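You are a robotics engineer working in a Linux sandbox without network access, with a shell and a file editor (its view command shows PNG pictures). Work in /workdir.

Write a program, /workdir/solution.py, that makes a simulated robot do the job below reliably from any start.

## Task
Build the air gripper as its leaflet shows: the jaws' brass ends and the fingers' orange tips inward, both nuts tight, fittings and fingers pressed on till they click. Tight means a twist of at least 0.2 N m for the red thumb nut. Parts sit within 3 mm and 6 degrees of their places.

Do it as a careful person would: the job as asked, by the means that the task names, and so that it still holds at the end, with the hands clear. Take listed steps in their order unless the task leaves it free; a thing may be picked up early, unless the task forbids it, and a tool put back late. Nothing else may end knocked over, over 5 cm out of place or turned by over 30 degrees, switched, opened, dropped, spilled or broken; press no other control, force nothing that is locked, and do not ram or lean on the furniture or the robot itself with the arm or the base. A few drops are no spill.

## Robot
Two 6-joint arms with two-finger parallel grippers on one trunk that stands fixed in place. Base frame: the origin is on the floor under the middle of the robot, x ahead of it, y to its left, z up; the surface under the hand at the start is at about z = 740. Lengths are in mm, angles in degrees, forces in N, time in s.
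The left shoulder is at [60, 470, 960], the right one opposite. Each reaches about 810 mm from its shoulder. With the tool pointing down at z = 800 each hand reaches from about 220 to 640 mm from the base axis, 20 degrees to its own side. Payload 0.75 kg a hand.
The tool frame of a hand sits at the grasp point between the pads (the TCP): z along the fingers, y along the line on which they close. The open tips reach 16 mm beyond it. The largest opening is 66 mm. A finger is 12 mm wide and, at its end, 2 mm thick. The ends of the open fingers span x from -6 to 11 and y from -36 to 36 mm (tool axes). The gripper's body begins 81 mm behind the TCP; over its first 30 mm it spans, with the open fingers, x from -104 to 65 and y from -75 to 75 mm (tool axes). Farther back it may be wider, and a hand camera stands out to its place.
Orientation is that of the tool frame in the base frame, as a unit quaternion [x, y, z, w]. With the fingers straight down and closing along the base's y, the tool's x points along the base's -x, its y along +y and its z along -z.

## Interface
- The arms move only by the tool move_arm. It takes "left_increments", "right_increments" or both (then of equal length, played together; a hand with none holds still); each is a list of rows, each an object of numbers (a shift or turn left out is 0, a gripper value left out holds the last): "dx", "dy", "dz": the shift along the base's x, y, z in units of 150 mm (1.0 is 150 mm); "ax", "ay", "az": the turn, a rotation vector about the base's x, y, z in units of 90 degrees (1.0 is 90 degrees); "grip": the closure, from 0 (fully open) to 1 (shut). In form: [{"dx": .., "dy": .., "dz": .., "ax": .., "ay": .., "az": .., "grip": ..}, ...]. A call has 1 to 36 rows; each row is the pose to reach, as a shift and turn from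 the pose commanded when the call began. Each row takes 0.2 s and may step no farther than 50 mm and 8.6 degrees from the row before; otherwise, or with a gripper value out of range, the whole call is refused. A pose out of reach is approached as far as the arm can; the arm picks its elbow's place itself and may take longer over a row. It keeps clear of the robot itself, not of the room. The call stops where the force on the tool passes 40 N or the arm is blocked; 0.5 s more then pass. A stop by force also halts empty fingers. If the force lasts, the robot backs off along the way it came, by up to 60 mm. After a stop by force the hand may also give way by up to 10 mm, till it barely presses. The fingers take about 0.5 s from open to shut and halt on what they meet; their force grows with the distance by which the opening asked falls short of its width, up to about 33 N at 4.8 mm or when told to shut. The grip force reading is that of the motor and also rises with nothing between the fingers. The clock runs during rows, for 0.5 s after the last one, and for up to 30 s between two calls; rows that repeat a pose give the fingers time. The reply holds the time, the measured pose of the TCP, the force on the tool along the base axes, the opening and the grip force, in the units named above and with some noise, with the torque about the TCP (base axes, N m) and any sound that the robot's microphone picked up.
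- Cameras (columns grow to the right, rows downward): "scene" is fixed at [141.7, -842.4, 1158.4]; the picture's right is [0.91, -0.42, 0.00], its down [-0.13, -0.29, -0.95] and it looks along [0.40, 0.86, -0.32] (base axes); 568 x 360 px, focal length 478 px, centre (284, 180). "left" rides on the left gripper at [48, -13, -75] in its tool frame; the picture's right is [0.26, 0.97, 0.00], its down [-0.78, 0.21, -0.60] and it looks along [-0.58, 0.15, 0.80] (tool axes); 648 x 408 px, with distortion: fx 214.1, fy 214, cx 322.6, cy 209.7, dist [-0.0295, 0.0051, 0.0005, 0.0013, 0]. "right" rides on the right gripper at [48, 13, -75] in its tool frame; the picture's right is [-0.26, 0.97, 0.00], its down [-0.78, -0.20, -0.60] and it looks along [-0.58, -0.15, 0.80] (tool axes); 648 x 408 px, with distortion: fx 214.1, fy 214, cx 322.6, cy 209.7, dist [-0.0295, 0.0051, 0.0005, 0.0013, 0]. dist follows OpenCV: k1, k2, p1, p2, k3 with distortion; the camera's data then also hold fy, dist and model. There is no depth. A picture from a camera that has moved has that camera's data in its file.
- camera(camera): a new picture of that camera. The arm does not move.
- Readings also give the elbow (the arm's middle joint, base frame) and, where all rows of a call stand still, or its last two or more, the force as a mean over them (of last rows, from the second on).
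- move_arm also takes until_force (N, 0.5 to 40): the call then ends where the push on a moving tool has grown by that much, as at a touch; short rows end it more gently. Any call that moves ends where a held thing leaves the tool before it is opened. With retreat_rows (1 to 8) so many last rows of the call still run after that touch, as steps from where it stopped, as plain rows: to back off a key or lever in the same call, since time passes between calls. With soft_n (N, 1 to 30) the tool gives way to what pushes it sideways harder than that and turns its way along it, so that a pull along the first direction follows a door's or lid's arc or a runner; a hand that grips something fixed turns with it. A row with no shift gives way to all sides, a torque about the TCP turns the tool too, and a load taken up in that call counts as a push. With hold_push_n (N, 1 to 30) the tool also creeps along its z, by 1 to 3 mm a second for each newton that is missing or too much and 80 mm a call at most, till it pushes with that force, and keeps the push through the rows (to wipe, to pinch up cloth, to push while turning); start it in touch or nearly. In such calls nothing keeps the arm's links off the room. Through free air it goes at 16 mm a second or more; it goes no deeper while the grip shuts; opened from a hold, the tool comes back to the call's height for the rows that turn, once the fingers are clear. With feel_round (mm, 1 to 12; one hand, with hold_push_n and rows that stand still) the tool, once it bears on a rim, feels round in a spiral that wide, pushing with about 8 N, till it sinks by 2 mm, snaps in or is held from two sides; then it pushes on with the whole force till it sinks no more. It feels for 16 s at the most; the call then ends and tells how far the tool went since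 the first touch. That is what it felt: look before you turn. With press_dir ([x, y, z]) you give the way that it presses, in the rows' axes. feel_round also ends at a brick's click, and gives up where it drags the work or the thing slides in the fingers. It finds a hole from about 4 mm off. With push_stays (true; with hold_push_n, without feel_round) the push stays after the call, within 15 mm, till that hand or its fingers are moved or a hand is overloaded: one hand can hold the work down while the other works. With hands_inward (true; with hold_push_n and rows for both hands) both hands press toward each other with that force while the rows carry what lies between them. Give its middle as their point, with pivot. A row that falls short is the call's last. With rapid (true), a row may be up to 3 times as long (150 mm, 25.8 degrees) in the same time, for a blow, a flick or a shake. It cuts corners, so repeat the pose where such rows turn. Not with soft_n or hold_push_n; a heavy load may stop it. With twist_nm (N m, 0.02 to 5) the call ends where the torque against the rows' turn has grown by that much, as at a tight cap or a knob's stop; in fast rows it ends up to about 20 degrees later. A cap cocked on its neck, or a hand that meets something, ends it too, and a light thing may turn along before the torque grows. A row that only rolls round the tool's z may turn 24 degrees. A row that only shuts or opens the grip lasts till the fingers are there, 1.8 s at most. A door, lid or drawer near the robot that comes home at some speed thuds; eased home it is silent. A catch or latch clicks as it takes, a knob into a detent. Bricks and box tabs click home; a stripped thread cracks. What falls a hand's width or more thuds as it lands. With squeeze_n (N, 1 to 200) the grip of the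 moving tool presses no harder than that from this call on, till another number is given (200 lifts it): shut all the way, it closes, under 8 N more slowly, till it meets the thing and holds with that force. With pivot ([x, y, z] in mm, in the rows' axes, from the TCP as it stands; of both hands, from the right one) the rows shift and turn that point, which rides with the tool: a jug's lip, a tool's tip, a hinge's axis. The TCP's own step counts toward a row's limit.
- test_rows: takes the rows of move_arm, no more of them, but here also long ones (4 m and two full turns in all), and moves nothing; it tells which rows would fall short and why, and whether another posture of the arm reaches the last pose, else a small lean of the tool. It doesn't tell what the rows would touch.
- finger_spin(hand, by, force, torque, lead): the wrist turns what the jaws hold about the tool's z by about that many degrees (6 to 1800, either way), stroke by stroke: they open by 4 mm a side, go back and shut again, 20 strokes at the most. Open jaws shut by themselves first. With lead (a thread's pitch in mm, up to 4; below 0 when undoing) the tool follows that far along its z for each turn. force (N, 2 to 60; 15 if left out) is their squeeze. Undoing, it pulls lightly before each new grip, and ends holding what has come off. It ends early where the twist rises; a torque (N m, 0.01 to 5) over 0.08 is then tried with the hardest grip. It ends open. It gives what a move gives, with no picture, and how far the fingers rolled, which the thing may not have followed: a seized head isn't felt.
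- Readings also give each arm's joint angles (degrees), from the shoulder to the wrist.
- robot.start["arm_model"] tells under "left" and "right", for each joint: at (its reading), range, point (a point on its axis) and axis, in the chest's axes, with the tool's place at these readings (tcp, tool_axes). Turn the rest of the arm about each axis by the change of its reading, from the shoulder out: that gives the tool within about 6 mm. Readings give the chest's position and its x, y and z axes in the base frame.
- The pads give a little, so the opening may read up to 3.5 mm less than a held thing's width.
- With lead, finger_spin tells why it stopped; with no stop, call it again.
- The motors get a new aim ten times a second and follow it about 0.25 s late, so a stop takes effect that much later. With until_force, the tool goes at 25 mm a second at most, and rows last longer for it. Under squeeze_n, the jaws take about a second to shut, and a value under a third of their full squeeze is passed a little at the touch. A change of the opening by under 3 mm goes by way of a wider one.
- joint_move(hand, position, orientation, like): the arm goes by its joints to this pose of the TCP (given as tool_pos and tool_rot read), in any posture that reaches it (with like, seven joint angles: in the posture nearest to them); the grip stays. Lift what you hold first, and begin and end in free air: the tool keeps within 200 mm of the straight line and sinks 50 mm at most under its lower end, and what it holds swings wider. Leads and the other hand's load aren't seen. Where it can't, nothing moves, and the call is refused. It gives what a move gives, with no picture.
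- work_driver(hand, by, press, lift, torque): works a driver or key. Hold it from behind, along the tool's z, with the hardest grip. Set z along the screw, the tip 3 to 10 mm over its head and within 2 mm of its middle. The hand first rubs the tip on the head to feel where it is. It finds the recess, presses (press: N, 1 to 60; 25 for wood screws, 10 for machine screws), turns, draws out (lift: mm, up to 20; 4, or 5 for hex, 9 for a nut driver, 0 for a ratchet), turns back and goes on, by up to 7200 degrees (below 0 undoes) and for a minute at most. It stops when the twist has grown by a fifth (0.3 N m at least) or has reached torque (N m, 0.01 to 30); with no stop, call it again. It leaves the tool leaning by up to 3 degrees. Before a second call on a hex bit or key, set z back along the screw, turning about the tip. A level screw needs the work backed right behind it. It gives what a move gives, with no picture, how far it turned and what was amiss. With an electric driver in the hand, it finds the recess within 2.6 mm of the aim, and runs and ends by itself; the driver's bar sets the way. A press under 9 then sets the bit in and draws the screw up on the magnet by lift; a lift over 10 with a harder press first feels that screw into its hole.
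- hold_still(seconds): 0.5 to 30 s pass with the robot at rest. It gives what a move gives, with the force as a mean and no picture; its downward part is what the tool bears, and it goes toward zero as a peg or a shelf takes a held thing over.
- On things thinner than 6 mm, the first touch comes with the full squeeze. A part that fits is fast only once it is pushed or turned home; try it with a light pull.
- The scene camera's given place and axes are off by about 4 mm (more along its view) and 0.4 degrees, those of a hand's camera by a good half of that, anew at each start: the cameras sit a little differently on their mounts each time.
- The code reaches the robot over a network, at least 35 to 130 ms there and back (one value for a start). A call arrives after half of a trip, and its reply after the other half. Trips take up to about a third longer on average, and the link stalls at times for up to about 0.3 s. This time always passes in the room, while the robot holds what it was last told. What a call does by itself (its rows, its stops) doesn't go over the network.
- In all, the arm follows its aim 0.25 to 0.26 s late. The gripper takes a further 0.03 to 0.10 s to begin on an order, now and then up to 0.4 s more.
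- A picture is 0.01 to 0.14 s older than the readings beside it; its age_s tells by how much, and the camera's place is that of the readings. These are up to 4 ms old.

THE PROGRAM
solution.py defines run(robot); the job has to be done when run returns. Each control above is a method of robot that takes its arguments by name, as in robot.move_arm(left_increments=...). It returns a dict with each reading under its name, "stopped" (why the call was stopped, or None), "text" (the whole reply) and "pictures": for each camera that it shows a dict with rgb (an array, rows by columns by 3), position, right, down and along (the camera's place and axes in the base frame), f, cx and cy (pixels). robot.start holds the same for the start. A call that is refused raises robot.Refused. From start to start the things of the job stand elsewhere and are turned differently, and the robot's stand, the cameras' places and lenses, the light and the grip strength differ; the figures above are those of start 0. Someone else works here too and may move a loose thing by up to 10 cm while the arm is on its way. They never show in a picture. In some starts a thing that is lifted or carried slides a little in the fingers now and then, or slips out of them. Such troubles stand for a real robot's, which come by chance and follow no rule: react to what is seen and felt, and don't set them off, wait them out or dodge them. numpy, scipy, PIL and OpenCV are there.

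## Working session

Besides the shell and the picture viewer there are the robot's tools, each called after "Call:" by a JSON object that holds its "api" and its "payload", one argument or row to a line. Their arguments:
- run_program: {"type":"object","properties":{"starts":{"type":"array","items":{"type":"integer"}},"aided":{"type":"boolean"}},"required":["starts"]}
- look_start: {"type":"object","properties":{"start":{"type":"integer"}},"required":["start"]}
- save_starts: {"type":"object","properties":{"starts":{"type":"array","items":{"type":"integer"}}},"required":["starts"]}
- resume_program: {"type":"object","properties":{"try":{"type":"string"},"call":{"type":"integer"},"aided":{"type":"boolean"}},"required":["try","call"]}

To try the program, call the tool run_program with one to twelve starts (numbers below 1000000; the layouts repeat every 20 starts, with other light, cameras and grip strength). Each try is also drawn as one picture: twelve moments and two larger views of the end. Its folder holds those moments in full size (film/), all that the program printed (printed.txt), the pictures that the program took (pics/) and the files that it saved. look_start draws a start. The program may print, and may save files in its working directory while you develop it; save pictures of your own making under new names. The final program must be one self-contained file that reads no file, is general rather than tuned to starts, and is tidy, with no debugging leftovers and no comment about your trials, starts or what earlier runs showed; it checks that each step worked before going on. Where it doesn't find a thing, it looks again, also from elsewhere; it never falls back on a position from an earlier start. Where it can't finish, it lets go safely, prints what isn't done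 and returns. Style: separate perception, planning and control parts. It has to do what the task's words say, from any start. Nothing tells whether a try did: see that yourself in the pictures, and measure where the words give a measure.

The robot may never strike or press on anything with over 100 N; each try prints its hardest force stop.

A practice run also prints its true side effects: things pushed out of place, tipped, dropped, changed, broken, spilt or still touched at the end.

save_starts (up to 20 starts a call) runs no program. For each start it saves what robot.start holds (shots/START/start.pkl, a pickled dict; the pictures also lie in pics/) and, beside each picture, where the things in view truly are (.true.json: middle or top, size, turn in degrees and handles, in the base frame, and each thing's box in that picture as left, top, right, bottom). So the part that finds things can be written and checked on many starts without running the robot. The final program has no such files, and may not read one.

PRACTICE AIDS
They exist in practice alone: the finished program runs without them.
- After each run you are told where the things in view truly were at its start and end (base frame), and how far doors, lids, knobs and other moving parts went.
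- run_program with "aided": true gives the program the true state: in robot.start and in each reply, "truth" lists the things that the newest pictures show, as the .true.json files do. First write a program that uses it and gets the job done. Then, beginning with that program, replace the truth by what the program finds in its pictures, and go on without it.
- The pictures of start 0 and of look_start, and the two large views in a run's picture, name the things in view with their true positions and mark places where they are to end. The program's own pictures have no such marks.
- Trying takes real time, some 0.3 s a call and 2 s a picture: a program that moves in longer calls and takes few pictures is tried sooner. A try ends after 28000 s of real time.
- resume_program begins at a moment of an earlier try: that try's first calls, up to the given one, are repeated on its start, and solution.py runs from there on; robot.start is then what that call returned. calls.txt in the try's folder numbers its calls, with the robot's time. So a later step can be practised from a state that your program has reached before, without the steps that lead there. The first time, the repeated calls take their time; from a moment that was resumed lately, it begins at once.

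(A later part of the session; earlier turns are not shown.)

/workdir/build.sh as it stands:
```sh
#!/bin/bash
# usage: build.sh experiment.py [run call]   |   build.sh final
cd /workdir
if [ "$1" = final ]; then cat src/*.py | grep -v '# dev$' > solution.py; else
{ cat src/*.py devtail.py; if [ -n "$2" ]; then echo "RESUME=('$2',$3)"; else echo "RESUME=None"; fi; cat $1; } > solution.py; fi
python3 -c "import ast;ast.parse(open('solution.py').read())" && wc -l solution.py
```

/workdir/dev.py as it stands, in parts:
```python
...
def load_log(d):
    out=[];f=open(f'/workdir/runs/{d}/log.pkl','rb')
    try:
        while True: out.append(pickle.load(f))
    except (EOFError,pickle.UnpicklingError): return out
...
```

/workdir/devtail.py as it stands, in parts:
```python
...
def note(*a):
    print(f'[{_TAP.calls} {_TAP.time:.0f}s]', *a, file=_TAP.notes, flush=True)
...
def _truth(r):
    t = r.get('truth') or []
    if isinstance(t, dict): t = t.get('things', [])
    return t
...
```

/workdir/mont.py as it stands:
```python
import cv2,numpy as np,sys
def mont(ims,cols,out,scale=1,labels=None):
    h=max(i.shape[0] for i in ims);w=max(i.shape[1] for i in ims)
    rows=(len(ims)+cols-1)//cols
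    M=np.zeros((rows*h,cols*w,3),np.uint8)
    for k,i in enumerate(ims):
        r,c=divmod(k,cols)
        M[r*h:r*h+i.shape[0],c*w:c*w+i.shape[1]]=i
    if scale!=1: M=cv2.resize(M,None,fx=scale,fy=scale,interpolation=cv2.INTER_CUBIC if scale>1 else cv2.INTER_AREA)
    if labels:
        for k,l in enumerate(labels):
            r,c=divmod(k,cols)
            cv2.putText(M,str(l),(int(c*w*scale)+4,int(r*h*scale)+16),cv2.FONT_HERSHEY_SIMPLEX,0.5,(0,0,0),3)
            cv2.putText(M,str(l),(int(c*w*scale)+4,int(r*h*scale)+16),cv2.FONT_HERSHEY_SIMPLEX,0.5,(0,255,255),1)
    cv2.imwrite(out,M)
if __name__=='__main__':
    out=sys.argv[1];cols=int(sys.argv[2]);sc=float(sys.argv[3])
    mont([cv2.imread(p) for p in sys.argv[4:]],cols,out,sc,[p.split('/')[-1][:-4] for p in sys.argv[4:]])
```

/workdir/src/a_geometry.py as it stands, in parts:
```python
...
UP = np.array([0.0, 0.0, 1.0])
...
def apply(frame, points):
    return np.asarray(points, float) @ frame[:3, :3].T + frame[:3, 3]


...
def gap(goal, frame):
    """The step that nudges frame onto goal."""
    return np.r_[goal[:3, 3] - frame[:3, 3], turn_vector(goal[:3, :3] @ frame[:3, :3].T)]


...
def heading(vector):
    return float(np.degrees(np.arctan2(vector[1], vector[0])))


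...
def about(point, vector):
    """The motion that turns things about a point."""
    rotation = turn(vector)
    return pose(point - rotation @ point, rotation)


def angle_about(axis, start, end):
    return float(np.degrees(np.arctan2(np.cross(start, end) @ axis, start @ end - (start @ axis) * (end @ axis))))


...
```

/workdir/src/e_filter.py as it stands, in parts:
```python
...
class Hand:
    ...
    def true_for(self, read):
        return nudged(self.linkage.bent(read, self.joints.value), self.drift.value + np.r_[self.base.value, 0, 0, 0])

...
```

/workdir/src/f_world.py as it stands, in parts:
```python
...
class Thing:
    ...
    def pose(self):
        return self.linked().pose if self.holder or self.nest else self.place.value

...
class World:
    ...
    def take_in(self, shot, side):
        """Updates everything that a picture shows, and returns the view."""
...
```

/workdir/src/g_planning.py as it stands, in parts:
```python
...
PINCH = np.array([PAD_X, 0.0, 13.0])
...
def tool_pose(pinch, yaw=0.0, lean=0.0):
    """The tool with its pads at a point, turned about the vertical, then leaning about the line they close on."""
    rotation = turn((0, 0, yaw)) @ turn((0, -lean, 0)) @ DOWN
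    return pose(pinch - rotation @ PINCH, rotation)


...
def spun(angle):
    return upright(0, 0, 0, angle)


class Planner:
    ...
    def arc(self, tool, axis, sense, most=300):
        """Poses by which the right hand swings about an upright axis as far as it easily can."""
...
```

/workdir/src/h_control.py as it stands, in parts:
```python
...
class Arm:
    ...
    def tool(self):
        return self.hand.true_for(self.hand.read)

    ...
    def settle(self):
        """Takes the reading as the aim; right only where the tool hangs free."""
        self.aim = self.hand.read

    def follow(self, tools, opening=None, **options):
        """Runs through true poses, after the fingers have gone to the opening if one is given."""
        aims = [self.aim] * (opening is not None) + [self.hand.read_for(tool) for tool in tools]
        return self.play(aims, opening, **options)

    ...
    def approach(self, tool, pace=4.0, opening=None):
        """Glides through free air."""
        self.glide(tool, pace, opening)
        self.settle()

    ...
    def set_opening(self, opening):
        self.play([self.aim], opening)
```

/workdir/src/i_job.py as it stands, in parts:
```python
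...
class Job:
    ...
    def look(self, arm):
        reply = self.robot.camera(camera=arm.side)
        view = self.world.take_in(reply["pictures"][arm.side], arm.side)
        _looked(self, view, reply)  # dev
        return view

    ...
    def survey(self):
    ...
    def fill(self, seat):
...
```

Call:
{"api": "run_program", "payload": {
  "starts": [4,1,5],
  "aided": true
}}

```text
start 4: the program ran to its end; ended at 623 s after 222 calls; force stops 1, the hardest at 40 N; side effects: none; picture: runs/012_start4/film.png
truly, at the start (base frame, mm): gripper piston middle [453.0, 67.0, 773.0], turned 128.0 degrees; jaw guide middle [348.0, -252.0, 748.0], turned -66.0 degrees; blue cover plate middle [543.0, -308.0, 754.0], turned -99.0 degrees; sliding jaw middle [613.0, -234.0, 755.0], turned 91.0 degrees; yellow sensor middle [324.0, 36.0, 766.0], turned 128.0 degrees; sliding jaw middle [619.0, -288.0, 755.0], turned -112.0 degrees; yellow sensor middle [372.0, 73.0, 766.0], turned 128.0 degrees; gripper finger middle [666.0, -157.0, 766.0], turned -105.0 degrees; air fitting middle [358.0, -7.0, 761.0], turned 128.0 degrees; red thumb nut middle [392.0, -50.0, 769.0], turned 128.0 degrees; gripper finger middle [619.0, -392.0, 766.0], turned 117.0 degrees; air fitting middle [406.0, 30.0, 761.0], turned 128.0 degrees; red thumb nut middle [439.0, -13.0, 769.0], turned 128.0 degrees; kit board middle [406.0, 30.0, 752.0], turned -52.0 degrees; steel shaft middle [480.0, -659.0, 760.0], turned -90.0 degrees; steel shaft middle [480.0, -627.0, 760.0], turned -90.0 degrees
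truly, at the end (base frame, mm): jaw guide middle [348.0, -252.0, 748.0], turned -66.0 degrees; blue cover plate middle [543.0, -308.0, 754.0], turned -99.0 degrees; sliding jaw middle [613.0, -234.0, 755.0], turned 91.0 degrees; yellow sensor middle [324.0, 36.0, 766.0], turned 128.0 degrees; sliding jaw middle [619.0, -288.0, 755.0], turned -112.0 degrees; yellow sensor middle [372.0, 73.0, 766.0], turned 128.0 degrees; gripper finger middle [666.0, -157.0, 766.0], turned -105.0 degrees; air fitting middle [358.0, -7.0, 761.0], turned 128.0 degrees; red thumb nut middle [525.0, -174.0, 832.0], turned 111.0 degrees; gripper finger middle [619.0, -392.0, 766.0], turned 117.0 degrees; air fitting middle [406.0, 30.0, 761.0], turned 128.0 degrees; red thumb nut middle [525.0, -66.0, 832.0], turned 121.0 degrees; plate rest middle [543.0, -308.0, 746.0], turned -99.0 degrees; locating dowel middle [592.0, -537.0, 761.0], turned -90.0 degrees; steel shaft middle [480.0, -531.0, 760.0], turned -90.0 degrees; locating dowel middle [648.0, -537.0, 761.0], turned -90.0 degrees
seat)
                                                  ~~~~~~~~^^^^^^
  File "solution.py", line 1905, in fill
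    plan = self.choose(seat)
  File "solution.py", line 1901, in choose
    raise Unfinished(f"no {seat.name} was found within reach")
<run_path>.Unfinished: no nut was found within reach

start 1: the program ran to its end; ended at 427 s after 176 calls; force stops 0; side effects: none; picture: runs/012_start1/film.png
truly, at the start (base frame, mm): gripper piston middle [487.0, 112.0, 773.0], turned 88.0 degrees; jaw guide middle [395.0, -315.0, 748.0], turned -56.0 degrees; blue cover plate middle [535.0, -372.0, 754.0], turned -84.0 degrees; sliding jaw middle [624.0, -133.0, 755.0], turned 93.0 degrees; yellow sensor middle [369.0, 171.0, 766.0], turned 88.0 degrees; sliding jaw middle [604.0, -301.0, 755.0], turned -66.0 degrees; yellow sensor middle [429.0, 169.0, 766.0], turned 88.0 degrees; gripper finger middle [677.0, -223.0, 766.0], turned -88.0 degrees; air fitting middle [367.0, 116.0, 761.0], turned 88.0 degrees; red thumb nut middle [366.0, 61.0, 769.0], turned 88.0 degrees; gripper finger middle [743.0, -336.0, 766.0], turned 94.0 degrees; air fitting middle [427.0, 114.0, 761.0], turned 88.0 degrees; red thumb nut middle [425.0, 59.0, 769.0], turned 88.0 degrees; kit board middle [427.0, 114.0, 752.0], turned -92.0 degrees; plate rest middle [535.0, -372.0, 746.0], turned -84.0 degrees
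truly, at the end (base frame, mm): gripper piston middle [525.0, -120.0, 795.0], turned 54.0 degrees; jaw guide middle [395.0, -315.0, 748.0], turned -56.0 degrees; blue cover plate middle [535.0, -372.0, 754.0], turned -84.0 degrees; sliding jaw middle [623.0, -133.0, 755.0], turned 93.0 degrees; yellow sensor middle [369.0, 170.0, 766.0], turned 88.0 degrees; sliding jaw middle [604.0, -301.0, 755.0], turned -66.0 degrees; yellow sensor middle [429.0, 169.0, 766.0], turned 88.0 degrees; gripper finger middle [677.0, -223.0, 766.0], turned -88.0 degrees; air fitting middle [368.0, 115.0, 761.0], turned 88.0 degrees; red thumb nut middle [525.0, -174.0, 832.0], turned 61.0 degrees; gripper finger middle [743.0, -336.0, 766.0], turned 94.0 degrees; air fitting middle [428.0, 114.0, 761.0], turned 88.0 degrees; red thumb nut middle [688.0, -53.0, 751.0], turned 82.0 degrees; kit board middle [428.0, 114.0, 752.0], turned -92.0 degrees; plate rest middle [535.0, -372.0, 746.0], turned -84.0 degrees; steel shaft middle [480.0, -563.0, 760.0], turned -90.0 degrees
seat)
                                                  ~~~~~~~~^^^^^^
  File "solution.py", line 1905, in fill
    plan = self.choose(seat)
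  File "solution.py", line 1901, in choose
    raise Unfinished(f"no {seat.name} was found within reach")
<run_path>.Unfinished: no nut was found within reach

start 5: the program ran to its end; ended at 399 s after 157 calls; force stops 5, the hardest at 48 N; side effects: grip nut is still touched; picture: runs/012_start5/film.png
truly, at the start (base frame, mm): gripper piston middle [584.0, 118.0, 773.0], turned 70.0 degrees; jaw guide middle [349.0, -275.0, 748.0], turned -110.0 degrees; blue cover plate middle [462.0, -316.0, 754.0], turned -90.0 degrees; sliding jaw middle [586.0, -297.0, 755.0], turned 96.0 degrees; yellow sensor middle [491.0, 211.0, 766.0], turned 70.0 degrees; sliding jaw middle [608.0, -372.0, 755.0], turned -122.0 degrees; yellow sensor middle [547.0, 190.0, 766.0], turned 70.0 degrees; gripper finger middle [649.0, -207.0, 766.0], turned -97.0 degrees; air fitting middle [472.0, 160.0, 761.0], turned 70.0 degrees; red thumb nut middle [453.0, 108.0, 769.0], turned 70.0 degrees; gripper finger middle [674.0, -288.0, 766.0], turned 74.0 degrees; air fitting middle [528.0, 139.0, 761.0], turned 70.0 degrees; red thumb nut middle [509.0, 87.0, 769.0], turned 70.0 degrees; kit board middle [528.0, 139.0, 752.0], turned -110.0 degrees; plate rest middle [462.0, -316.0, 746.0], turned -90.0 degrees
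truly, at the end (base frame, mm): gripper piston middle [525.0, -120.0, 795.0], turned 34.0 degrees; jaw guide middle [349.0, -275.0, 748.0], turned -110.0 degrees; blue cover plate middle [462.0, -316.0, 754.0], turned -90.0 degrees; sliding jaw middle [586.0, -297.0, 755.0], turned 96.0 degrees; yellow sensor middle [491.0, 211.0, 766.0], turned 70.0 degrees; sliding jaw middle [608.0, -372.0, 755.0], turned -122.0 degrees; yellow sensor middle [547.0, 190.0, 766.0], turned 70.0 degrees; gripper finger middle [649.0, -207.0, 766.0], turned -97.0 degrees; air fitting middle [471.0, 160.0, 761.0], turned 70.0 degrees; red thumb nut middle [525.0, -174.0, 832.0], turned 30.0 degrees; gripper finger middle [674.0, -288.0, 766.0], turned 74.0 degrees; air fitting middle [527.0, 139.0, 761.0], turned 70.0 degrees; red thumb nut middle [526.0, -172.0, 868.0], turned 14.0 degrees; plate rest middle [462.0, -316.0, 746.0], turned -90.0 degrees; gripper leaflet middle [813.0, -124.0, 873.0], turned -88.0 degrees; kit board middle [527.0, 139.0, 752.0], turned -110.0 degrees
                                   ~~~~~~~~^^^^^^
  File "solution.py", line 1909, in fill
    self.deliver(plan)
    ~~~~~~~~~~~~^^^^^^
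  File "solution.py", line 1881, in deliver
    raise Unfinished(f"the {plan.thing.kind.name} can't be put down")
<run_path>.Unfinished: the nut can't be put down
```

```bash
cd /workdir; sed 's/; the commanded pose is now the measured one//' runs/012_start4/notes.txt | grep -v "lined up\|at take\|in hand\|^ \|back \[" | cut -c1-170 | tail -n +6 | head -120
```

```text
[12 35s] WORLD body [ 525 -121  740] 0 0.54; board [405  29 740] 38 0.63; leaflet [715 -90 740] -1 0.62; guide [ 348 -253  740] 24 0.63; cover [ 543 -308  752] -9 0.46; f
[12 35s] PLAN piston left lean 10 yaw 128 [290. -90.] 12
[15 45s]    look left piston 0.43 est-true [ 0.6 -1.6  0.9] z [756.0, 791.0] tilt 0/0; fitting 0.56 est-true [ 0.  -1.5  0.1] z [745.0, 777.0] tilt 0/0
[18 49s] closed 10.5 26.8 [ 1.2  1.  -1.7  0.3 -0.4 -0.4]
[21 54s]    look left piston(held) 0.46 est-true [ 1.  -1.6  0.9] z [754.0, 789.0] tilt 0/1; fitting 0.51 est-true [ 0.3 -1.4  0. ] z [745.0, 777.0] tilt 0/0
[22 57s] down, off [-1.5  1.4 -0.2  0.5  0.1 -0.2] [-6.2 14.2  5.2]
[24 60s] PLAN piston right lean 4 yaw -120 seat 12
[27 68s]    look right piston 0.38 est-true [ 1.6 -0.3  0.5] z [740.0, 775.0] tilt 0/0; fitting 0.51 est-true [ 1.1 -1.6  0. ] z [745.0, 777.0] tilt 0/0
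[30 73s] closed 10.6 27.0 [ 0.  -0.1 -1.3  0.2  0.2  0.4]
[33 78s]    look right piston(held) 0.32 est-true [ 2.2 -0.4 -0.3] z [809.0, 844.0] tilt 0/2; body 0.53
[35 80s]    look right piston(held) 0.32 est-true [ 2.1 -1.2  0.1] z [803.0, 839.0] tilt 2/1; body 0.54
[37 83s] sunk to 8.0 [ 0.3  0.5 -4.1 -0.3  0.3  0.2] [-0.6 -0.1  6.3]
[38 87s] STIRRED [-0.8 -0.9 -3.6 -0.3  0.3  0.3] [14.4 11.5 -1. ]
[38 87s] SETBACK in deliver the piston catches on its way in
[41 89s]    look right piston(held) MISS est-true [ 2.5 -0.6 -0.1] z [804.0, 843.0] tilt 6/0; body 0.54
[41 89s] SETBACK in deliver the piston sits badly in the fingers
[44 94s]    look right piston(held) 0.36 est-true [-0.7 -1.2  5.7] z [753.0, 792.0] tilt 7/0; cover 0.46 est-true [ 1.8 -0.4  0.5] z [752.0, 757.0] tilt 0/0
[45 97s] down, off [-1.  -0.5 -4.8 -0.2  0.5  0.1] [-5.9 -2.2 16.7]
[47 101s] PLAN piston right lean 4 yaw -150 seat 13
[49 104s]    look right piston 0.36 est-true [ 0.9 -1.3  0.5] z [740.0, 775.0] tilt 0/0; cover 0.46 est-true [ 0.7 -1.2  0.5] z [752.0, 757.0] tilt 0/0
[52 108s] closed 10.5 26.7 [-0.6 -0.2 -0.6 -0.1  0.4 -0.3]
[55 114s]    look right piston(held) 0.32 est-true [ 1.6 -1.  -0.9] z [807.0, 842.0] tilt 1/1; body 0.54
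[57 116s]    look right piston(held) 0.33 est-true [ 1.9 -1.1 -0.3] z [805.0, 841.0] tilt 1/1; body 0.54
[59 119s] sunk to 8.0 [-1.3  0.1 -2.  -0.2  0.2 -0.4] [1.5 2.  3.9]
[60 120s] sunk to 2.5 [-1.7  0.2 -0.5 -0.2 -0.  -0.4] [1.4 1.8 4.2]
[61 121s] sunk to -3.0 [-1.5  0.2 -0.8 -0.2 -0.  -0.4] [-0.1  1.2  3.9]
[64 124s]    look right piston 0.45 est-true [ 0.3 -1.4  0.4] z [778.0, 813.0] tilt 0/0; body 0.54
[64 124s] SEATED piston True
[64 124s] PLAN nut right lean 0 yaw -127 seat 0
[66 129s]    look right nut 0.44 est-true [ 0.1 -2.   0.6] z [756.0, 783.0] tilt 0/0; nut 0.59 est-true [ 0.4 -2.   0.5] z [756.0, 783.0] tilt 0/0
[69 134s] closed 24.4 27.2 [ 0.  -0.4  1.8  0.   0.2 -0.2]
[72 138s]    look right nut(held) 0.49 est-true [ 0.2 -1.5 -0.4] z [845.0, 872.0] tilt 0/0; piston 0.45 est-true [ 0.2 -1.4  0.4] z [778.0, 813.0] tilt 0/0
[74 141s]    look right nut(held) 0.51 est-true [-0.3 -1.8  0.4] z [834.0, 861.0] tilt 0/0; piston MISS est-true [ 0.2 -1.4  0.4] z [778.0, 813.0] tilt 0/0
[76 144s] sunk to -3.4 [-0.2 -0.5 -3.7  0.1  0.2  0.2] [ 4.9  3.3 12.1]
[77 149s] turned 160  height 6.8 twist 0.03 [-16.1  -9.7  -6.2] 24.4 [-0.3 -0.5 -4.3  2.7 -2.8 -0.4]
[82 172s] turned 296  height 5.8 twist 0.01 [24.3 13.7 -4. ] 21.3 [ 1.2  1.5 12.9 -0.3 -3.1  0.1]
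[86 193s] turned 296  height 4.8 twist 0.01 [15.9 10.2  0. ] 24.5 [-0.4  0.1  0.4 -0.7 -1.5 -0.4]
[90 214s] turned 296  height 3.8 twist 0.06 [17.1 10.7 -0.1] 24.3 [-0.8 -0.7  0.3 -1.  -2.  -0.2]
[94 235s] turned 295  height 2.7 twist 0.02 [14.7 10.1  0.8] 24.4 [ 0.2  0.7  1.7 -0.5 -2.1 -0.6]
[98 255s] turned 296  height 1.7 twist 0.07 [18.9 10.4  0. ] 24.8 [-0.6 -0.4  0.8 -1.1 -2.2 -0.3]
[102 275s] turned 295  height 0.7 twist 0.03 [14.6  9.5 -0.2] 24.9 [-0.2  0.3  0.9 -0.9 -1.6 -0.8]
[106 297s]    !! move_arm stopped in row 13 (right hand): the torque grew by the amount asked
[106 297s] turned 251 STALLED height 0.0 twist -0.12 [1.4 1.3 0.3] 23.2 [  0.8  -6.4   0.4  -1.7  -2.2 -44.6]
[109 309s]    !! move_arm stopped in row 4 (right hand): the torque grew by the amount asked
[109 309s] turned 2 STALLED height 0.0 twist -0.1 [-10.6  -6.2  -0.1] 24.5 [ 1.7 -1.1  2.5  0.9  0.1 66. ]
[110 310s] probe 5 went 2.7 torque [0.18, -0.15, 0.28] 
[111 311s] probe 10 went 8.0 torque [0.28, -0.21, 0.21] 
[112 312s] probe 15 went 13.6 torque [0.25, -0.23, 0.14] 
[114 313s] probe 20 went 19.1 torque [0.24, -0.26, 0.1] [(105.0, 832.0), (128.0, 769.0)]
[115 314s] probe 25 went 23.7 torque [-0.06, 0.23, 0.18] 
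[116 315s] probe 30 went 27.6 torque [-0.11, 0.28, 0.31] 
[117 316s] probe 35 went 33.0 torque [-0.07, 0.32, 0.29] 
[119 317s] probe 40 went 38.0 torque [0.18, -0.17, 0.27] [(105.0, 832.0), (128.0, 769.0)]
[120 318s] probe 50 went 48.7 torque [0.19, -0.24, 0.19] 
[122 319s] probe 60 went 57.1 torque [0.28, -0.14, 0.49] [(105.0, 832.0), (128.0, 769.0)]
[123 320s] probe 70 went 68.8 torque [0.22, -0.09, 0.28] 
[125 322s] probe 80 went 79.4 torque [-0.09, 0.05, 0.2] [(105.0, 832.0), (128.0, 769.0)]
[129 325s]    look right nut 0.36 est-true [ 0.1 -1.5  0.4] z [819.0, 846.0] tilt 0/0; piston 0.50 est-true [ 0.1 -1.5  0.5] z [778.0, 813.0] tilt 0/0
[129 325s] SEATED nut True
[129 325s] PLAN nut right lean 16 yaw -127 seat 17
[131 332s]    look right nut 0.52 est-true [ 0.7 -2.1  0.5] z [756.0, 783.0] tilt 0/0; fitting 0.47 est-true [-0.2 -2.1 -0.1] z [745.0, 777.0] tilt 0/0
[134 337s] closed 24.4 26.7 [ 0.1  0.2 -0.6 -0.2 -0.2  0. ]
[137 341s]    look right nut(held) 0.60 est-true [-0.  -1.5 -0.6] z [844.0, 871.0] tilt 0/0; piston 0.49 est-true [ 0.1 -1.6  0.5] z [778.0, 813.0] tilt 0/0
[139 343s]    look right nut(held) 0.57 est-true [ 0.9 -1.3 -0.5] z [836.0, 863.0] tilt 0/0; piston 0.52 est-true [ 0.1 -1.6  0.5] z [778.0, 813.0] tilt 0/0
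[142 347s] sunk to -3.4 [-0.4  0.1 -4.2 -0.1  0.1 -0.6] [-3.1 -1.6  5.9]
[143 349s] turned 40  height 7.3 twist 0.09 [-12.3 -11.9   0.3] 24.3 [ 0.  -0.5 -3.6  1.1  0.8 -0.3]
[145 359s] turned 112  height 6.9 twist 0.09 [-12.7 -15.1   0.4] 24.3 [ 0.4 -0.7 -0.5  2.8 -1.  -0.2]
[147 369s] turned 112  height 6.5 twist 0.12 [ -7.2 -10.6  -3.7] 24.5 [-1.1 -0.1  1.2  2.8 -0.6 -0.2]
[149 378s] turned 112  height 6.1 twist 0.1 [-12.5 -13.9   1.2] 24.9 [-0.  -0.6 -0.3  2.9 -1.   0.2]
[151 388s] turned 112  height 5.7 twist 0.09 [-11.9 -13.3   0.8] 25.4 [-0.4 -0.6 -0.3  3.2 -0.9  0.1]
[153 398s] turned 112  height 5.3 twist 0.12 [ -8.5 -10.1   1.1] 24.7 [-1.  -0.1  1.2  2.4 -0.7 -0.2]
[155 407s] turned 112  height 4.9 twist 0.11 [-10.8 -11.8  -0.1] 24.8 [ 0.3 -0.6  0.4  3.  -1.   0.1]
[157 416s] turned 112  height 4.5 twist 0.13 [-10.4 -12.7  -0.5] 25.1 [-0.7 -0.3  0.3  2.8 -0.6 -0.3]
[159 426s] turned 112  height 4.2 twist 0.1 [-12.8 -14.6  -0.7] 25.0 [-0.8 -0.5  0.8  3.  -0.7  0.5]
[161 434s] turned 112  height 3.8 twist 0.09 [-7.7 -9.9  0.7] 24.4 [-0.5 -0.3  0.2  2.8 -1.1 -0.3]
[163 444s] turned 112  height 3.4 twist 0.1 [-11.2 -12.8   0.1] 24.6 [-1.1 -0.2 -0.2  2.9 -0.7  0.5]
[165 453s] turned 112  height 3.0 twist 0.11 [ -9.4 -12.   -3.3] 24.4 [ 0.2 -0.5  0.9  3.1 -0.9 -0.3]
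[167 463s] turned 112  height 2.6 twist 0.09 [-10.8 -13.6   1.1] 24.8 [-0.5 -0.3 -0.3  2.9 -0.4 -0. ]
[169 473s] turned 112  height 2.2 twist 0.08 [-12.4 -12.3   0.6] 24.9 [ 0.1 -0.5  0.1  3.  -1.1 -0.2]
[171 482s] turned 112  height 1.8 twist 0.12 [-10.6 -11.6  -0.6] 25.2 [-1.2 -0.3  1.   2.9 -0.8 -0.2]
[173 492s] turned 112  height 1.4 twist 0.09 [-12.4 -13.8   0. ] 24.2 [ 0.1 -0.6  1.2  3.1 -0.8 -0.2]
[175 501s] turned 112  height 1.0 twist 0.1 [-10.5 -11.4   1. ] 24.5 [-1.  -0.3  0.   3.1 -1.1  0.4]
[177 510s] turned 112  height 0.7 twist 0.08 [-13.3 -14.3   0.1] 24.8 [-0.8 -0.4  1.   2.9 -1.1  0.1]
[179 521s] turned 112  height 0.3 twist 0.08 [-14.5 -14.9   2.7] 25.0 [-1.5 -0.4 -0.3  3.5 -1.3  0.2]
[181 531s] turned 111  height 0.0 twist 0.26 [-15.4 -14.8   3.5] 24.0 [ 5.  -2.1  1.   3.9 -2.1 -1.4]
[183 539s]    !! move_arm stopped in row 6 (right hand): the torque grew by the amount asked
[183 539s] turned 31 STALLED height 0.0 twist -0.12 [-9.6 -7.1 -3.2] 24.2 [ -1.2   8.9   0.5   2.4  -1.  -80.5]
[186 548s]    !! move_arm stopped in row 12 (right hand): the force on the tool passed its limit at 40 N (the readings are from after the stop)
[186 548s] SETBACK in deliver stopped in row 12 (right hand): the force on the tool passed its limit at 40 N (the readings are from after the stop)
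[186 548s] SETBACK the fingers don't hold the nut
[190 554s]    look right piston 0.43 est-true [ 0.1 -1.6  0.5] z [778.0, 813.0] tilt 0/0; nut MISS est-true [ 0.1 -1.3  0.3] z [819.0, 846.0] tilt 0/0
[192 557s]    look right fitting 0.44 est-true [ 0.6 -1.5  0. ] z [745.0, 777.0] tilt 0/0; piston 0.45 est-true [ 0.1 -1.6  0.5] z [778.0, 813.0] tilt 0/0
[194 561s]    look right nut 0.53 est-true [ 0.2 -1.3  0.3] z [819.0, 846.0] tilt 0/0; piston 0.50 est-true [ 0.1 -1.6  0.5] z [778.0, 813.0] tilt 0/0
[196 566s]    look right piston 0.53 est-true [ 0.1 -1.6  0.5] z [778.0, 813.0] tilt 0/0; body 0.44
[198 570s]    look right nut 0.51 est-true [ 0.2 -1.3  0.3] z [819.0, 846.0] tilt 0/0; piston 0.35 est-true [ 0.1 -1.6  0.5] z [778.0, 813.0] tilt 0/0
[200 575s]    look right nut 0.46 est-true [ 0.2 -1.3  0.3] z [819.0, 846.0] tilt 0/0; piston 0.34 est-true [ 0.  -1.6  0.6] z [778.0, 813.0] tilt 0/0
[203 582s]    look left sensor MISS est-true [-0.2 -1.2 -0.2] z [744.0, 788.0] tilt 0/0; fitting MISS est-true [-0.5 -1.7 -0.1] z [745.0, 777.0] tilt 0/0
[206 589s]    look right nut 0.41 est-true [ 0.2 -1.3  0.3] z [819.0, 846.0] tilt 0/0; jaw 0.49 est-true [-0.6 -1.9  0.2] z [740.0, 771.0] tilt 0/0
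[209 596s]    look left sensor 0.56 est-true [-0.2 -1.3 -0.2] z [744.0, 788.0] tilt 0/0; fitting 0.53 est-true [-0.4 -1.8 -0. ] z [745.0, 777.0] tilt 0/0
[212 602s]    look right nut 0.41 est-true [ 0.2 -1.3  0.3] z [819.0, 846.0] tilt 0/0; cover 0.47 est-true [ 0.4 -1.2  0.4] z [752.0, 757.0] tilt 0/0
[214 606s]    look right guide 0.64 est-true [-0.5 -0.9 -0. ] z [740.0, 756.0] tilt 0/0; nut MISS est-true [ 0.2 -1.3  0.3] z [819.0, 846.0] tilt 0/0
[216 611s]    look right guide 0.62 est-true [-0.5 -0.9 -0. ] z [740.0, 756.0] tilt 0/0; nut MISS est-true [ 0.2 -1.3  0.3] z [819.0, 846.0] tilt 0/0
[219 616s]    look left sensor 0.60 est-true [-0.2 -1.4 -0.2] z [744.0, 788.0] tilt 0/0; sensor 0.65 est-true [ 0.5 -1.3 -0.1] z [744.0, 788.0] tilt 0/0
[222 623s]    look right cover 0.48 est-true [ 0.4 -1.2  0.4] z [752.0, 757.0] tilt 0/0; finger 0.43 est-true [ 0.3 -1.5 -0.1] z [740.0, 792.0] tilt 0/0
[222 623s] Traceback (most recent call last):
<run_path>.Unfinished: no nut was found within reach

[222 623s] END real 1123 cpu 85
```

```bash
cd /workdir; f(){ sed 's/; the commanded pose is now the measured one//; s/(the readings are from after the stop)//; s/the force on the tool passed its limit at//' runs/$1/notes.txt | grep -v "lined up\|at take\|^ \|back \[" | cut -c1-150; }; f 012_start1 | awk '/PLAN piston right/{p=1} p' | grep -v "turned 29[0-9]" | head -62; echo; f 012_start5 | awk '/PLAN piston right/{p=1} p' | grep -v "turned 29[0-9]\|probe" | head -64
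```

```text
[26 65s] PLAN piston right lean 4 yaw -121 seat 12
[29 73s]    look right piston 0.44 est-true [-0.4 -5.7  0.5] z [740.0, 775.0] tilt 0/0; nut 0.67 est-true [ 0.1 -7.   0.5] z [756.0, 783.0] tilt 0/0
[32 77s] closed 10.3 33.3 [ 0.1 -1.9 -0.9 -0.4  0.1  0.3]
[35 82s]    look right piston(held) 0.43 est-true [-2.9 -9.   0.1] z [809.0, 845.0] tilt 1/1; body 0.66
[35 82s] in hand True [ 1.7 -0.3  0.3  0.7 -0.7 -0. ]
[37 84s]    look right piston(held) 0.41 est-true [-2.8 -8.8  0.2] z [804.0, 839.0] tilt 1/0; body 0.65
[37 84s] in hand True [ 1.7 -0.3 -0.   0.8 -1.2 -0. ]
[39 88s] sunk to 8.0 [-0.4 -0.  -1.1 -0.3 -0.1  0. ] [-7.1 -5.4  1.5]
[40 88s] sunk to 2.5 [-0.6 -0.  -2.3 -0.2 -0.3  0.1] [-1.2 -1.1  2.8]
[41 89s] sunk to -3.0 [-0.6 -0.2 -2.1 -0.2 -0.3  0.1] [2.3 2.1 2.3]
[44 92s]    look right piston 0.52 est-true [-3.3 -9.   0.3] z [778.0, 813.0] tilt 0/0; body 0.63
[44 92s] SEATED piston True
[44 92s] PLAN nut right lean 8 yaw -123 seat 12
[46 97s]    look right nut 0.55 est-true [-0.4 -7.5  0.5] z [756.0, 783.0] tilt 0/0; nut MISS est-true [-0.6 -8.5  0.4] z [756.0, 783.0] tilt 0/0
[49 102s] closed 24.9 34.0 [-0.9  1.5  2.3  0.2  0.2  0.2]
[52 107s]    look right nut(held) 0.57 est-true [-4.3 -9.3 -0.2] z [847.0, 874.0] tilt 0/0; piston 0.50 est-true [-3.3 -9.   0.3] z [778.0, 813.0] til
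[52 107s] in hand True [-1.6  0.1 -2.6 -0.1 -0.4  0. ]
[54 109s]    look right nut(held) 0.57 est-true [-4.4 -9.5  0.8] z [834.0, 861.0] tilt 1/0; piston 0.48 est-true [-3.3 -9.   0.3] z [778.0, 813.0] til
[54 109s] in hand True [-1.7  0.2 -2.6 -0.4 -0.6  0. ]
[56 112s] sunk to -3.4 [-0.9 -0.1 -4.  -0.1  0.3 -0. ] [ 2.   2.1 11. ]
[57 117s] turned 152  height 6.9 twist 0.05 [-13.3  -9.9   0.9] 24.9 [-1.5 -0.5 -3.3  2.6 -2.2  0.1]
[86 260s]    !! move_arm stopped in row 10 (right hand): the torque grew by the amount asked
[86 260s] turned 227 STALLED height 0.0 twist -0.11 [-0.5 -0.4 -0.4] 24.7 [ -2.    0.    0.8  -1.4  -2.3 -68.7]
[89 278s]    !! move_arm stopped in row 22 (right hand): the torque grew by the amount asked
[89 278s] turned 143 STALLED height 0.0 twist -0.23 [4.7 3.6 4.1] 24.0 [   2.2    1.6    1.6   -2.6   -4.5 -153. ]
[90 279s] probe 5 went 0.6 torque [-0.33, 0.24, 0.46] 
[91 280s] probe 10 went 6.5 torque [0.17, -0.24, 0.32] 
[92 281s] probe 15 went 11.3 torque [-0.2, 0.1, 0.33] 
[94 282s] probe 20 went 15.1 torque [0.09, -0.19, 0.5] [(60.0, 832.0), (88.0, 769.0)]
[95 283s] probe 25 went 17.4 torque [-0.22, 0.15, 0.92] 
[96 284s] probe 30 went 27.2 torque [0.07, -0.1, 0.12] 
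[97 285s] probe 35 went 32.0 torque [-0.07, 0.19, 0.18] 
[99 286s] probe 40 went 35.2 torque [0.11, -0.11, 0.45] [(60.0, 832.0), (88.0, 769.0)]
[100 287s] probe 50 went 47.7 torque [-0.14, 0.22, 0.07] 
[101 289s]    !! move_arm stopped in row 3 (right hand): the held thing left the tool
[101 289s] SETBACK in deliver stopped in row 3 (right hand): the held thing left the tool
[101 289s] SETBACK the fingers don't hold the nut
[103 291s] PLAN nut right lean 20 yaw -123 seat 21
[105 295s]    look right nut 0.61 est-true [-0.3 -8.5  0.4] z [756.0, 783.0] tilt 0/0; fitting 0.56 est-true [ 0.6 -8.5 -0.3] z [745.0, 777.0] tilt 0/
[108 300s] closed 24.7 32.9 [ 0.3  1.9  1.8  0.3 -0.   0. ]
[111 304s]    look right nut(held) 0.50 est-true [-5.4 -9.7  0.4] z [848.0, 876.0] tilt 0/1; piston 0.64 est-true [-3.3 -9.   0.3] z [778.0, 813.0] ti
[111 304s] in hand True [-2.8  0.2 -1.1 -0.4 -0.5  0. ]
[113 307s]    look right nut(held) 0.48 est-true [-4.1 -9.4 -0.3] z [845.0, 874.0] tilt 2/1; piston 0.65 est-true [-3.3 -9.   0.3] z [778.0, 813.0] ti
[113 307s] in hand True [-2.7  0.3 -1.2 -0.7  0.1  0.1]
[115 311s]    !! move_arm stopped in row 5 (right hand): the held thing left the tool heard: thud, thud
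[115 311s] SETBACK in deliver stopped in row 5 (right hand): the held thing left the tool
[115 311s] SETBACK the fingers don't hold the nut
[119 316s]    look right piston 0.44 est-true [-3.3 -9.   0.3] z [778.0, 813.0] tilt 0/0; body 0.56
[121 319s]    look right piston 0.60 est-true [-3.3 -9.   0.4] z [778.0, 813.0] tilt 0/0; body 0.53
[123 323s]    look right piston MISS est-true [-3.3 -9.   0.4] z [778.0, 813.0] tilt 0/0; body 0.70
[125 328s]    look right piston 0.53 est-true [-3.3 -9.   0.4] z [778.0, 813.0] tilt 0/0; body 0.61
[127 331s]    look right piston MISS est-true [-3.3 -9.   0.4] z [778.0, 813.0] tilt 0/0; body 0.64
[129 336s]    look right piston 0.53 est-true [-3.2 -9.   0.4] z [778.0, 813.0] tilt 0/0; body 0.56
[131 340s]    look right jaw 0.56 est-true [ -7.4 -11.2   0.4] z [740.0, 771.0] tilt 0/0; finger 0.56 est-true [ -5.7 -12.9  -0.4] z [740.0, 792.0] ti
[133 343s]    look right jaw 0.54 est-true [ -7.4 -11.2   0.4] z [740.0, 771.0] tilt 0/0; cover 0.52 est-true [ -8.  -10.5   0.4] z [752.0, 757.0] til
[135 347s]    look right guide 0.73 est-true [-8.1 -6.7  0. ] z [740.0, 756.0] tilt 0/0; cover 0.48 est-true [ -8.  -10.5   0.4] z [752.0, 757.0] tilt
[137 351s]    look right guide 0.67 est-true [-8.1 -6.7  0. ] z [740.0, 756.0] tilt 0/0; piston 0.59 est-true [-3.2 -9.   0.4] z [778.0, 813.0] tilt 0
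[139 355s]    look right jaw 0.56 est-true [ -7.5 -11.2   0.4] z [740.0, 771.0] tilt 0/0; cover 0.56 est-true [ -8.  -10.5   0.4] z [752.0, 757.0] til
[142 361s]    look left fitting 0.61 est-true [ 0.8 -6.2 -0.2] z [745.0, 777.0] tilt 0/0; fitting 0.51 est-true [ 0.7 -8.2 -0.3] z [745.0, 777.0] tilt
[144 365s]    look left sensor 0.52 est-true [ 2.5 -8.5 -0.5] z [744.0, 788.0] tilt 0/0; fitting 0.57 est-true [ 0.7 -8.3 -0.3] z [745.0, 777.0] tilt 
[146 368s]    look left sensor 0.55 est-true [ 2.6 -6.5 -0.4] z [744.0, 788.0] tilt 0/0; fitting 0.49 est-true [ 0.8 -6.4 -0.2] z [745.0, 777.0] tilt 
[149 374s]    look right piston 0.52 est-true [-3.3 -9.   0.4] z [778.0, 813.0] tilt 0/0; body 0.57

[20 48s] PLAN piston right lean 4 yaw -121 seat 12
[23 56s]    look right piston 0.44 est-true [-4.1 -1.7  0.5] z [740.0, 775.0] tilt 0/0; nut 0.64 est-true [-4.3 -2.6  0.4] z [756.0, 783.0] tilt 0/0
[26 62s] closed 10.4 24.0 [0.1 0.7 0.3 0.2 0.4 0.2]
[29 67s]    look right piston(held) 0.40 est-true [-4.3 -1.6  0.7] z [808.0, 843.0] tilt 0/2; body 0.66
[29 67s] in hand True [-1.7 -0.7 -0.7  1.2 -1.9 -0.1]
[31 69s]    look right piston(held) 0.37 est-true [-3.7 -1.4  0.6] z [804.0, 840.0] tilt 2/1; body 0.66
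[31 69s] in hand True [-1.9 -0.8 -0.6  1.4 -2.5 -0.1]
[33 72s] sunk to 8.0 [-1.3  0.2 -3.5 -0.2  0.3  0.1] [1.5 1.4 4.4]
[34 76s] STIRRED [-1.5 -0.   0.1  0.   0.3  0. ] [18.3 12.2 -3.4]
[35 77s] sunk to 2.5 [-0.2  0.7  0.5 -0.1  0.3 -0. ] [-8.4 -5.7  1.3]
[36 78s] sunk to -3.0 [-0.3  0.5 -1.8 -0.2  0.2  0. ] [-1.  -0.8  3. ]
[39 81s]    look right piston 0.53 est-true [-5.  -1.6  0.4] z [778.0, 813.0] tilt 0/0; body 0.61
[39 81s] SEATED piston True
[39 81s] PLAN nut left lean 5 yaw 129 [330. -50.] 6
[42 90s]    look left nut 0.54 est-true [-3.9 -1.9  0.5] z [756.0, 783.0] tilt 0/0; fitting 0.46 est-true [-3.5 -2.3 -0.1] z [745.0, 777.0] tilt 0/0
[45 94s] closed 25.1 24.3 [ 0.9  1.2  0.1  0.2 -0.  -0. ]
[48 99s]    look left nut(held) 0.46 est-true [-4.2 -0.3  0.2] z [752.0, 779.0] tilt 1/1; body 0.46
[48 99s] in hand True [-0.2 -0.1 -0.6  0.  -0.3  0. ]
[49 102s] down, off [-0.2  0.6 -0.5  0.3  0.  -0.2] [-3.4  6.4  5.3]
[51 104s] PLAN nut right lean 0 yaw -121 seat 0
[54 113s]    look right nut 0.42 est-true [-3.7 -2.   0.4] z [740.0, 767.0] tilt 0/0; body 0.40
[57 117s] closed 25.0 23.8 [-0.2 -2.2 -0.3 -0.4  0.1  0.1]
[60 122s]    look right nut(held) 0.58 est-true [-5.5 -1.8  0.5] z [840.0, 868.0] tilt 1/1; piston 0.57 est-true [-5.  -1.6  0.4] z [778.0, 813.0] til
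[60 122s] in hand True [ 1.2  0.  -0.3  0.4 -0.3 -0. ]
[62 124s]    look right nut(held) 0.60 est-true [-6.  -1.8  0.6] z [833.0, 861.0] tilt 1/0; piston MISS est-true [-5.  -1.6  0.4] z [778.0, 813.0] til
[62 124s] in hand True [ 1.   0.  -0.4  0.4 -0.6 -0. ]
[64 128s] sunk to -3.4 [ 0.4 -0.4 -4.4 -0.3  0.2 -0.2] [ 3.8  1.2 10. ]
[65 133s] turned 159  height 6.8 twist 0.07 [-11.   -7.1  -8. ] 25.0 [ 0.4  0.3 -6.   2.3 -2.1 -0.9]
[98 296s]    !! move_arm stopped in row 12 (right hand): the torque grew by the amount asked
[98 296s] turned 68 STALLED height 0.0 twist 0.06 [ 3.2 -2.7  8.2] 7.3 [ -6.5  16.5   1.5   2.1   2.8 132.2]
[101 305s]    !! move_arm stopped in row 7 (right hand): the held thing left the tool
[101 305s] SETBACK in deliver stopped in row 7 (right hand): the held thing left the tool
[101 305s] SETBACK the fingers don't hold the nut
[103 307s] PLAN nut left lean 5 yaw 144 [330. -50.] 6
[106 317s]    look left nut 0.50 est-true [-3.4 -2.1  0.4] z [756.0, 783.0] tilt 0/0; fitting 0.49 est-true [-3.  -2.6 -0.2] z [745.0, 777.0] tilt 0/0
[109 322s] closed 24.4 23.7 [ 2.9 -1.5  4.3 -0.4 -0.4 -0.1]
[112 327s]    look left nut(held) 0.51 est-true [-3.6 -0.8 -0.2] z [756.0, 783.0] tilt 0/1; body 0.46
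[112 327s] in hand True [-4.8 -0.1 -4.7  0.2 -0.8  0. ]
[113 330s] down, off [-0.6  0.2 -0.3  0.1  0.2  0. ] [-7.3 13.7  5.5]
[115 332s] PLAN nut right lean 0 yaw -121 seat 0
[118 340s]    look right nut 0.42 est-true [-3.6 -2.1  0.4] z [740.0, 767.0] tilt 0/0; body 0.40
[121 345s] closed 24.2 24.0 [ 0.2 -0.5 -0.4 -0.   0.1  0.1]
[124 350s]    look right nut(held) 0.51 est-true [-5.2 -1.9  1. ] z [846.0, 873.0] tilt 0/1; piston 0.54 est-true [-5.  -1.6  0.4] z [778.0, 813.0] ti
[124 350s] in hand True [ 0.  -0.   0.3  0.6 -0.5 -0. ]
[126 353s]    look right nut(held) 0.48 est-true [-4.4 -1.  -1.4] z [846.0, 873.0] tilt 0/2; piston 0.51 est-true [-5.  -1.6  0.4] z [778.0, 813.0] ti
[126 353s] in hand True [-0.4 -0.2 -3.8  0.3 -1.5 -0. ]
[130 359s] sunk to -3.4 [ -0.7  -2.1 -10.6  -0.6   0.7  -0.1] [ 6.4  5.9 32.5]
[131 363s] STIRRED [ -0.5  -2.2 -10.9  -0.5   0.6   0. ] [ 6.6  5.7 18.1]
[131 363s] SETBACK in deliver the nut catches on its way in
[134 365s]    look right nut(held) MISS est-true [ -4.3  -1.5 -12.7] z [846.0, 874.0] tilt 1/0; piston MISS est-true [-5.  -1.6  0.4] z [778.0, 813.0]
[134 365s] in hand True [  0.3  -0.2 -15.8   0.6  -4.   -0.1]
[136 369s]    !! move_arm stopped in row 3 (right hand):  47 N 
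[136 369s] SETBACK in deliver stopped in row 3 (right hand):  47 N 
[139 372s]    look right nut(held) 0.54 est-true [-5.1 -1.6 -0.2] z [845.0, 874.0] tilt 3/0; piston MISS est-true [-5.  -1.6  0.4] z [778.0, 813.0] ti
[139 372s] in hand True [  0.5  -0.2 -16.1   0.8  -4.   -0.1]
[141 376s]    !! move_arm stopped in row 5 (right hand):  45 N 
[141 376s] SETBACK in deliver stopped in row 5 (right hand):  45 N 
[144 380s]    look right nut(held) 0.56 est-true [-4.3 -1.6 -0.1] z [845.0, 874.0] tilt 3/1; piston MISS est-true [-5.  -1.6  0.4] z [778.0, 813.0] ti
[144 380s] in hand True [  0.5  -0.2 -16.1   0.8  -4.1  -0.1]
[146 384s]    !! move_arm stopped in row 4 (right hand):  44 N 
[146 384s] SETBACK in deliver stopped in row 4 (right hand):  44 N 
[149 387s]    look right nut(held) 0.56 est-true [-5.3 -2.4 -0.1] z [845.0, 874.0] tilt 3/1; piston MISS est-true [-5.  -1.6  0.4] z [778.0, 813.0] ti
[149 387s] in hand True [  0.5  -0.2 -16.2   0.7  -4.1  -0.1]
[151 391s]    !! move_arm stopped in row 3 (right hand):  40 N 
```

```bash
cd /workdir; cat > t11.py <<'E'
from dev import *
L=load_log('012_start5')
for e in L[1:]:
    if 84<=e[3]<=102: print(e[3],e[2]['right_grip_width'],e[2]['right_torque'],[(t['yaw'],t['centre'],t['tilt']) for t in _truth(e[2]) if 'nut' in t['name']][:1], len(e[1].get('right_increments',[])))
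print([t for t in _truth(L[40][2]) if 'nut' in t['name']][:1])
E
python3 t11.py | cut -c1-400; grep -n "finger_spin" -r ex*.py old/*.py | head -5; grep -h "finger_spin" runs/*/notes.txt | head -4 | cut -c1-400
```

```text
[266 576s]    !! finger_spin the grip shut on nothing fingers rolled: 110.0 strokes: 2
[298 687s]    !! finger_spin the grip shut on nothing fingers rolled: 150.0 strokes: 2Traceback (most recent call last):
  File "/workdir/t11.py", line 4, in <module>
    if 84<=e[3]<=102: print(e[3],e[2]['right_grip_width'],e[2]['right_torque'],[(t['yaw'],t['centre'],t['tilt']) for t in _truth(e[2]) if 'nut' in t['name']][:1], len(e[1].get('right_increments',[])))
                                                                                                                          ^^^^^^
NameError: name '_truth' is not defined
```

```bash
cd /workdir; sed -i '1s/.*/exec(open("dev.py").read())/' t11.py; python3 t11.py | cut -c1-500
```

```text
84 37.4 [-0.04, 0.22, -0.03] [(136.0, [525.0, -174.0, 835.0], 0)] 22
85 37.4 [0.1, -0.11, -0.01] [(136.0, [525.0, -174.0, 835.0], 0)] 17
86 24.3 [0.28, -0.16, 0.06] [(-26.0, [525.0, -174.0, 835.0], 0)] 21
87 24.3 [0.02, 0.25, 0.0] [(-163.0, [525.0, -174.0, 834.0], 0)] 17
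88 37.1 [0.02, 0.07, 0.01] [(-163.0, [525.0, -174.0, 834.0], 0)] 22
89 37.1 [-0.14, 0.1, 0.02] [(-163.0, [525.0, -174.0, 834.0], 0)] 17
90 24.5 [0.02, 0.09, 0.07] [(36.0, [525.0, -174.0, 834.0], 0)] 22
91 24.5 [-0.12, -0.05, 0.05] [(-102.0, [525.0, -174.0, 833.0], 0)] 17
92 37.3 [-0.08, 0.06, 0.0] [(-102.0, [525.0, -174.0, 833.0], 0)] 22
93 37.3 [0.07, -0.22, 0.01] [(-102.0, [525.0, -174.0, 833.0], 0)] 17
94 24.4 [0.0, -0.12, 0.08] [(96.0, [525.0, -174.0, 833.0], 0)] 21
95 24.4 [0.03, 0.07, 0.18] [(34.0, [525.0, -174.0, 832.0], 0)] 17
96 36.1 [-0.03, 0.21, -0.03] [(35.0, [525.0, -174.0, 832.0], 0)] 22
97 36.1 [0.06, -0.18, 0.06] [(35.0, [525.0, -174.0, 832.0], 0)] 17
98 7.3 [-0.43, 0.05, 0.06] [(30.0, [525.0, -174.0, 832.0], 0)] 22
99 38.8 [0.11, -0.09, -0.4] [(30.0, [525.0, -174.0, 832.0], 0)] 11
100 37.0 [0.0, 0.17, -0.07] [(30.0, [525.0, -174.0, 832.0], 0)] 6
101 0.0 [-0.1, 0.15, -0.01] [(30.0, [525.0, -174.0, 832.0], 0)] 22
102 32.9 [-0.16, 0.17, -0.01] [(30.0, [525.0, -174.0, 832.0], 0)] 1
[{'name': 'red thumb nut', 'centre': [335.0, -47.0, 753.0], 'size': [26.0, 26.0, 27.0], 'yaw': 60.0, 'tilt': 0, 'foot_top_z': [740.0, 767.0]}]
```

```bash
cd /workdir; cat > ex.py <<'E'
def _nut(job, axis):
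    c = [t for t in _truth(_TAP.last) if "nut" in t["name"]]
    t = min(c, key=lambda t: np.linalg.norm(np.array(t['centre'][:2]) - axis[:2])); return int(t['yaw']), t['centre'][2]
def _spin(job, arm, axis, **kw):
    r = arm.take_in(job.robot.finger_spin(hand='right', **kw)); arm.lead = np.zeros(6); arm.settle(); arm.opening = arm.hand.width
    note('SPUN', kw, _nut(job, axis), 'pinch off', apply(arm.tool, PINCH) - axis, 'width', arm.hand.width, 'roll', r['right_joint angles'][-1])
def _sweep(job, arm, axis, start, angles, label):
    out = []
    for a in angles:
        arm.follow([about(axis, (0, 0, -a)) @ start])
        out.append(f"{angle_about(UP, arm.tool[:3, 1], start[:3, 1]):.0f}:{_nut(job, axis)[0]}:{arm.twist:.2f}")
    note(label, ' '.join(out), 'w', arm.hand.width)
def _screw(self, plan):
    arm, seat = self.arms[plan.side], plan.seat
    axis, start = seat.pose[:3, 3], arm.hand.true_for(arm.aim)
    outward = heading(axis - arm.hand.linkage.shoulder)
    lean = 0 if axis[1] < -120 else 14
    def grasp(h, dx=-2, yaw=0): return pose(axis) @ spun(outward + yaw) @ tool_pose((dx, 0, h), 0, lean)
    def regrip(tool):
        arm.set_opening(38); arm.settle(); arm.approach(tool); arm.approach(tool); note('regrip off', gap(tool, arm.tool)); arm.set_opening(0)
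    arm.follow(self.planner.arc(start, axis, -1, 64), 0)
    arm.set_opening(38); arm.settle(); arm.approach(grasp(25)); arm.approach(grasp(25)); note('ready', gap(grasp(25), arm.tool), _nut(self, axis))
    _spin(self, arm, axis, by=1000, lead=1.25, force=15)
    arm.approach(grasp(21)); arm.approach(grasp(21))
    _spin(self, arm, axis, by=1500, lead=1.25, force=15, torque=0.3)
    for k in range(3):
        if _nut(self, axis)[1] > 832.5:
            arm.approach(grasp(18)); _spin(self, arm, axis, by=900, lead=1.25, force=15, torque=0.3)
    self.look(arm)
    for h, dx in ((19, -2), (9, -2), (19, 2)):
        try:
            start = grasp(h, dx); regrip(start)
            note('GRIP', h, dx, arm.hand.width, arm.reply['right_grasp_force'])
            _sweep(self, arm, axis, start, [-2, -4, -6, -8, -10, -13, -16, -22, -30], 'undo')
            _sweep(self, arm, axis, start, [-22, -16, -12] + list(range(-9, 40, 2)), 'tighten')
        except Setback as e: note(e)
    try:
        regrip(grasp(19)); arm.set_opening(38); arm.settle()
        _spin(self, arm, axis, by=90, force=60, torque=0.5)
    except Setback as e: note(e)
Job.screw = _screw
def _experiment(job, plan):
    job.survey()
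    far = abs(_TAP.start['right_tool_pos'][0] - 314.1) < 0.5
    job.fill(job.seats[10 if far else 9])
E
./build.sh ex.py
```

```text
2054 solution.py
```

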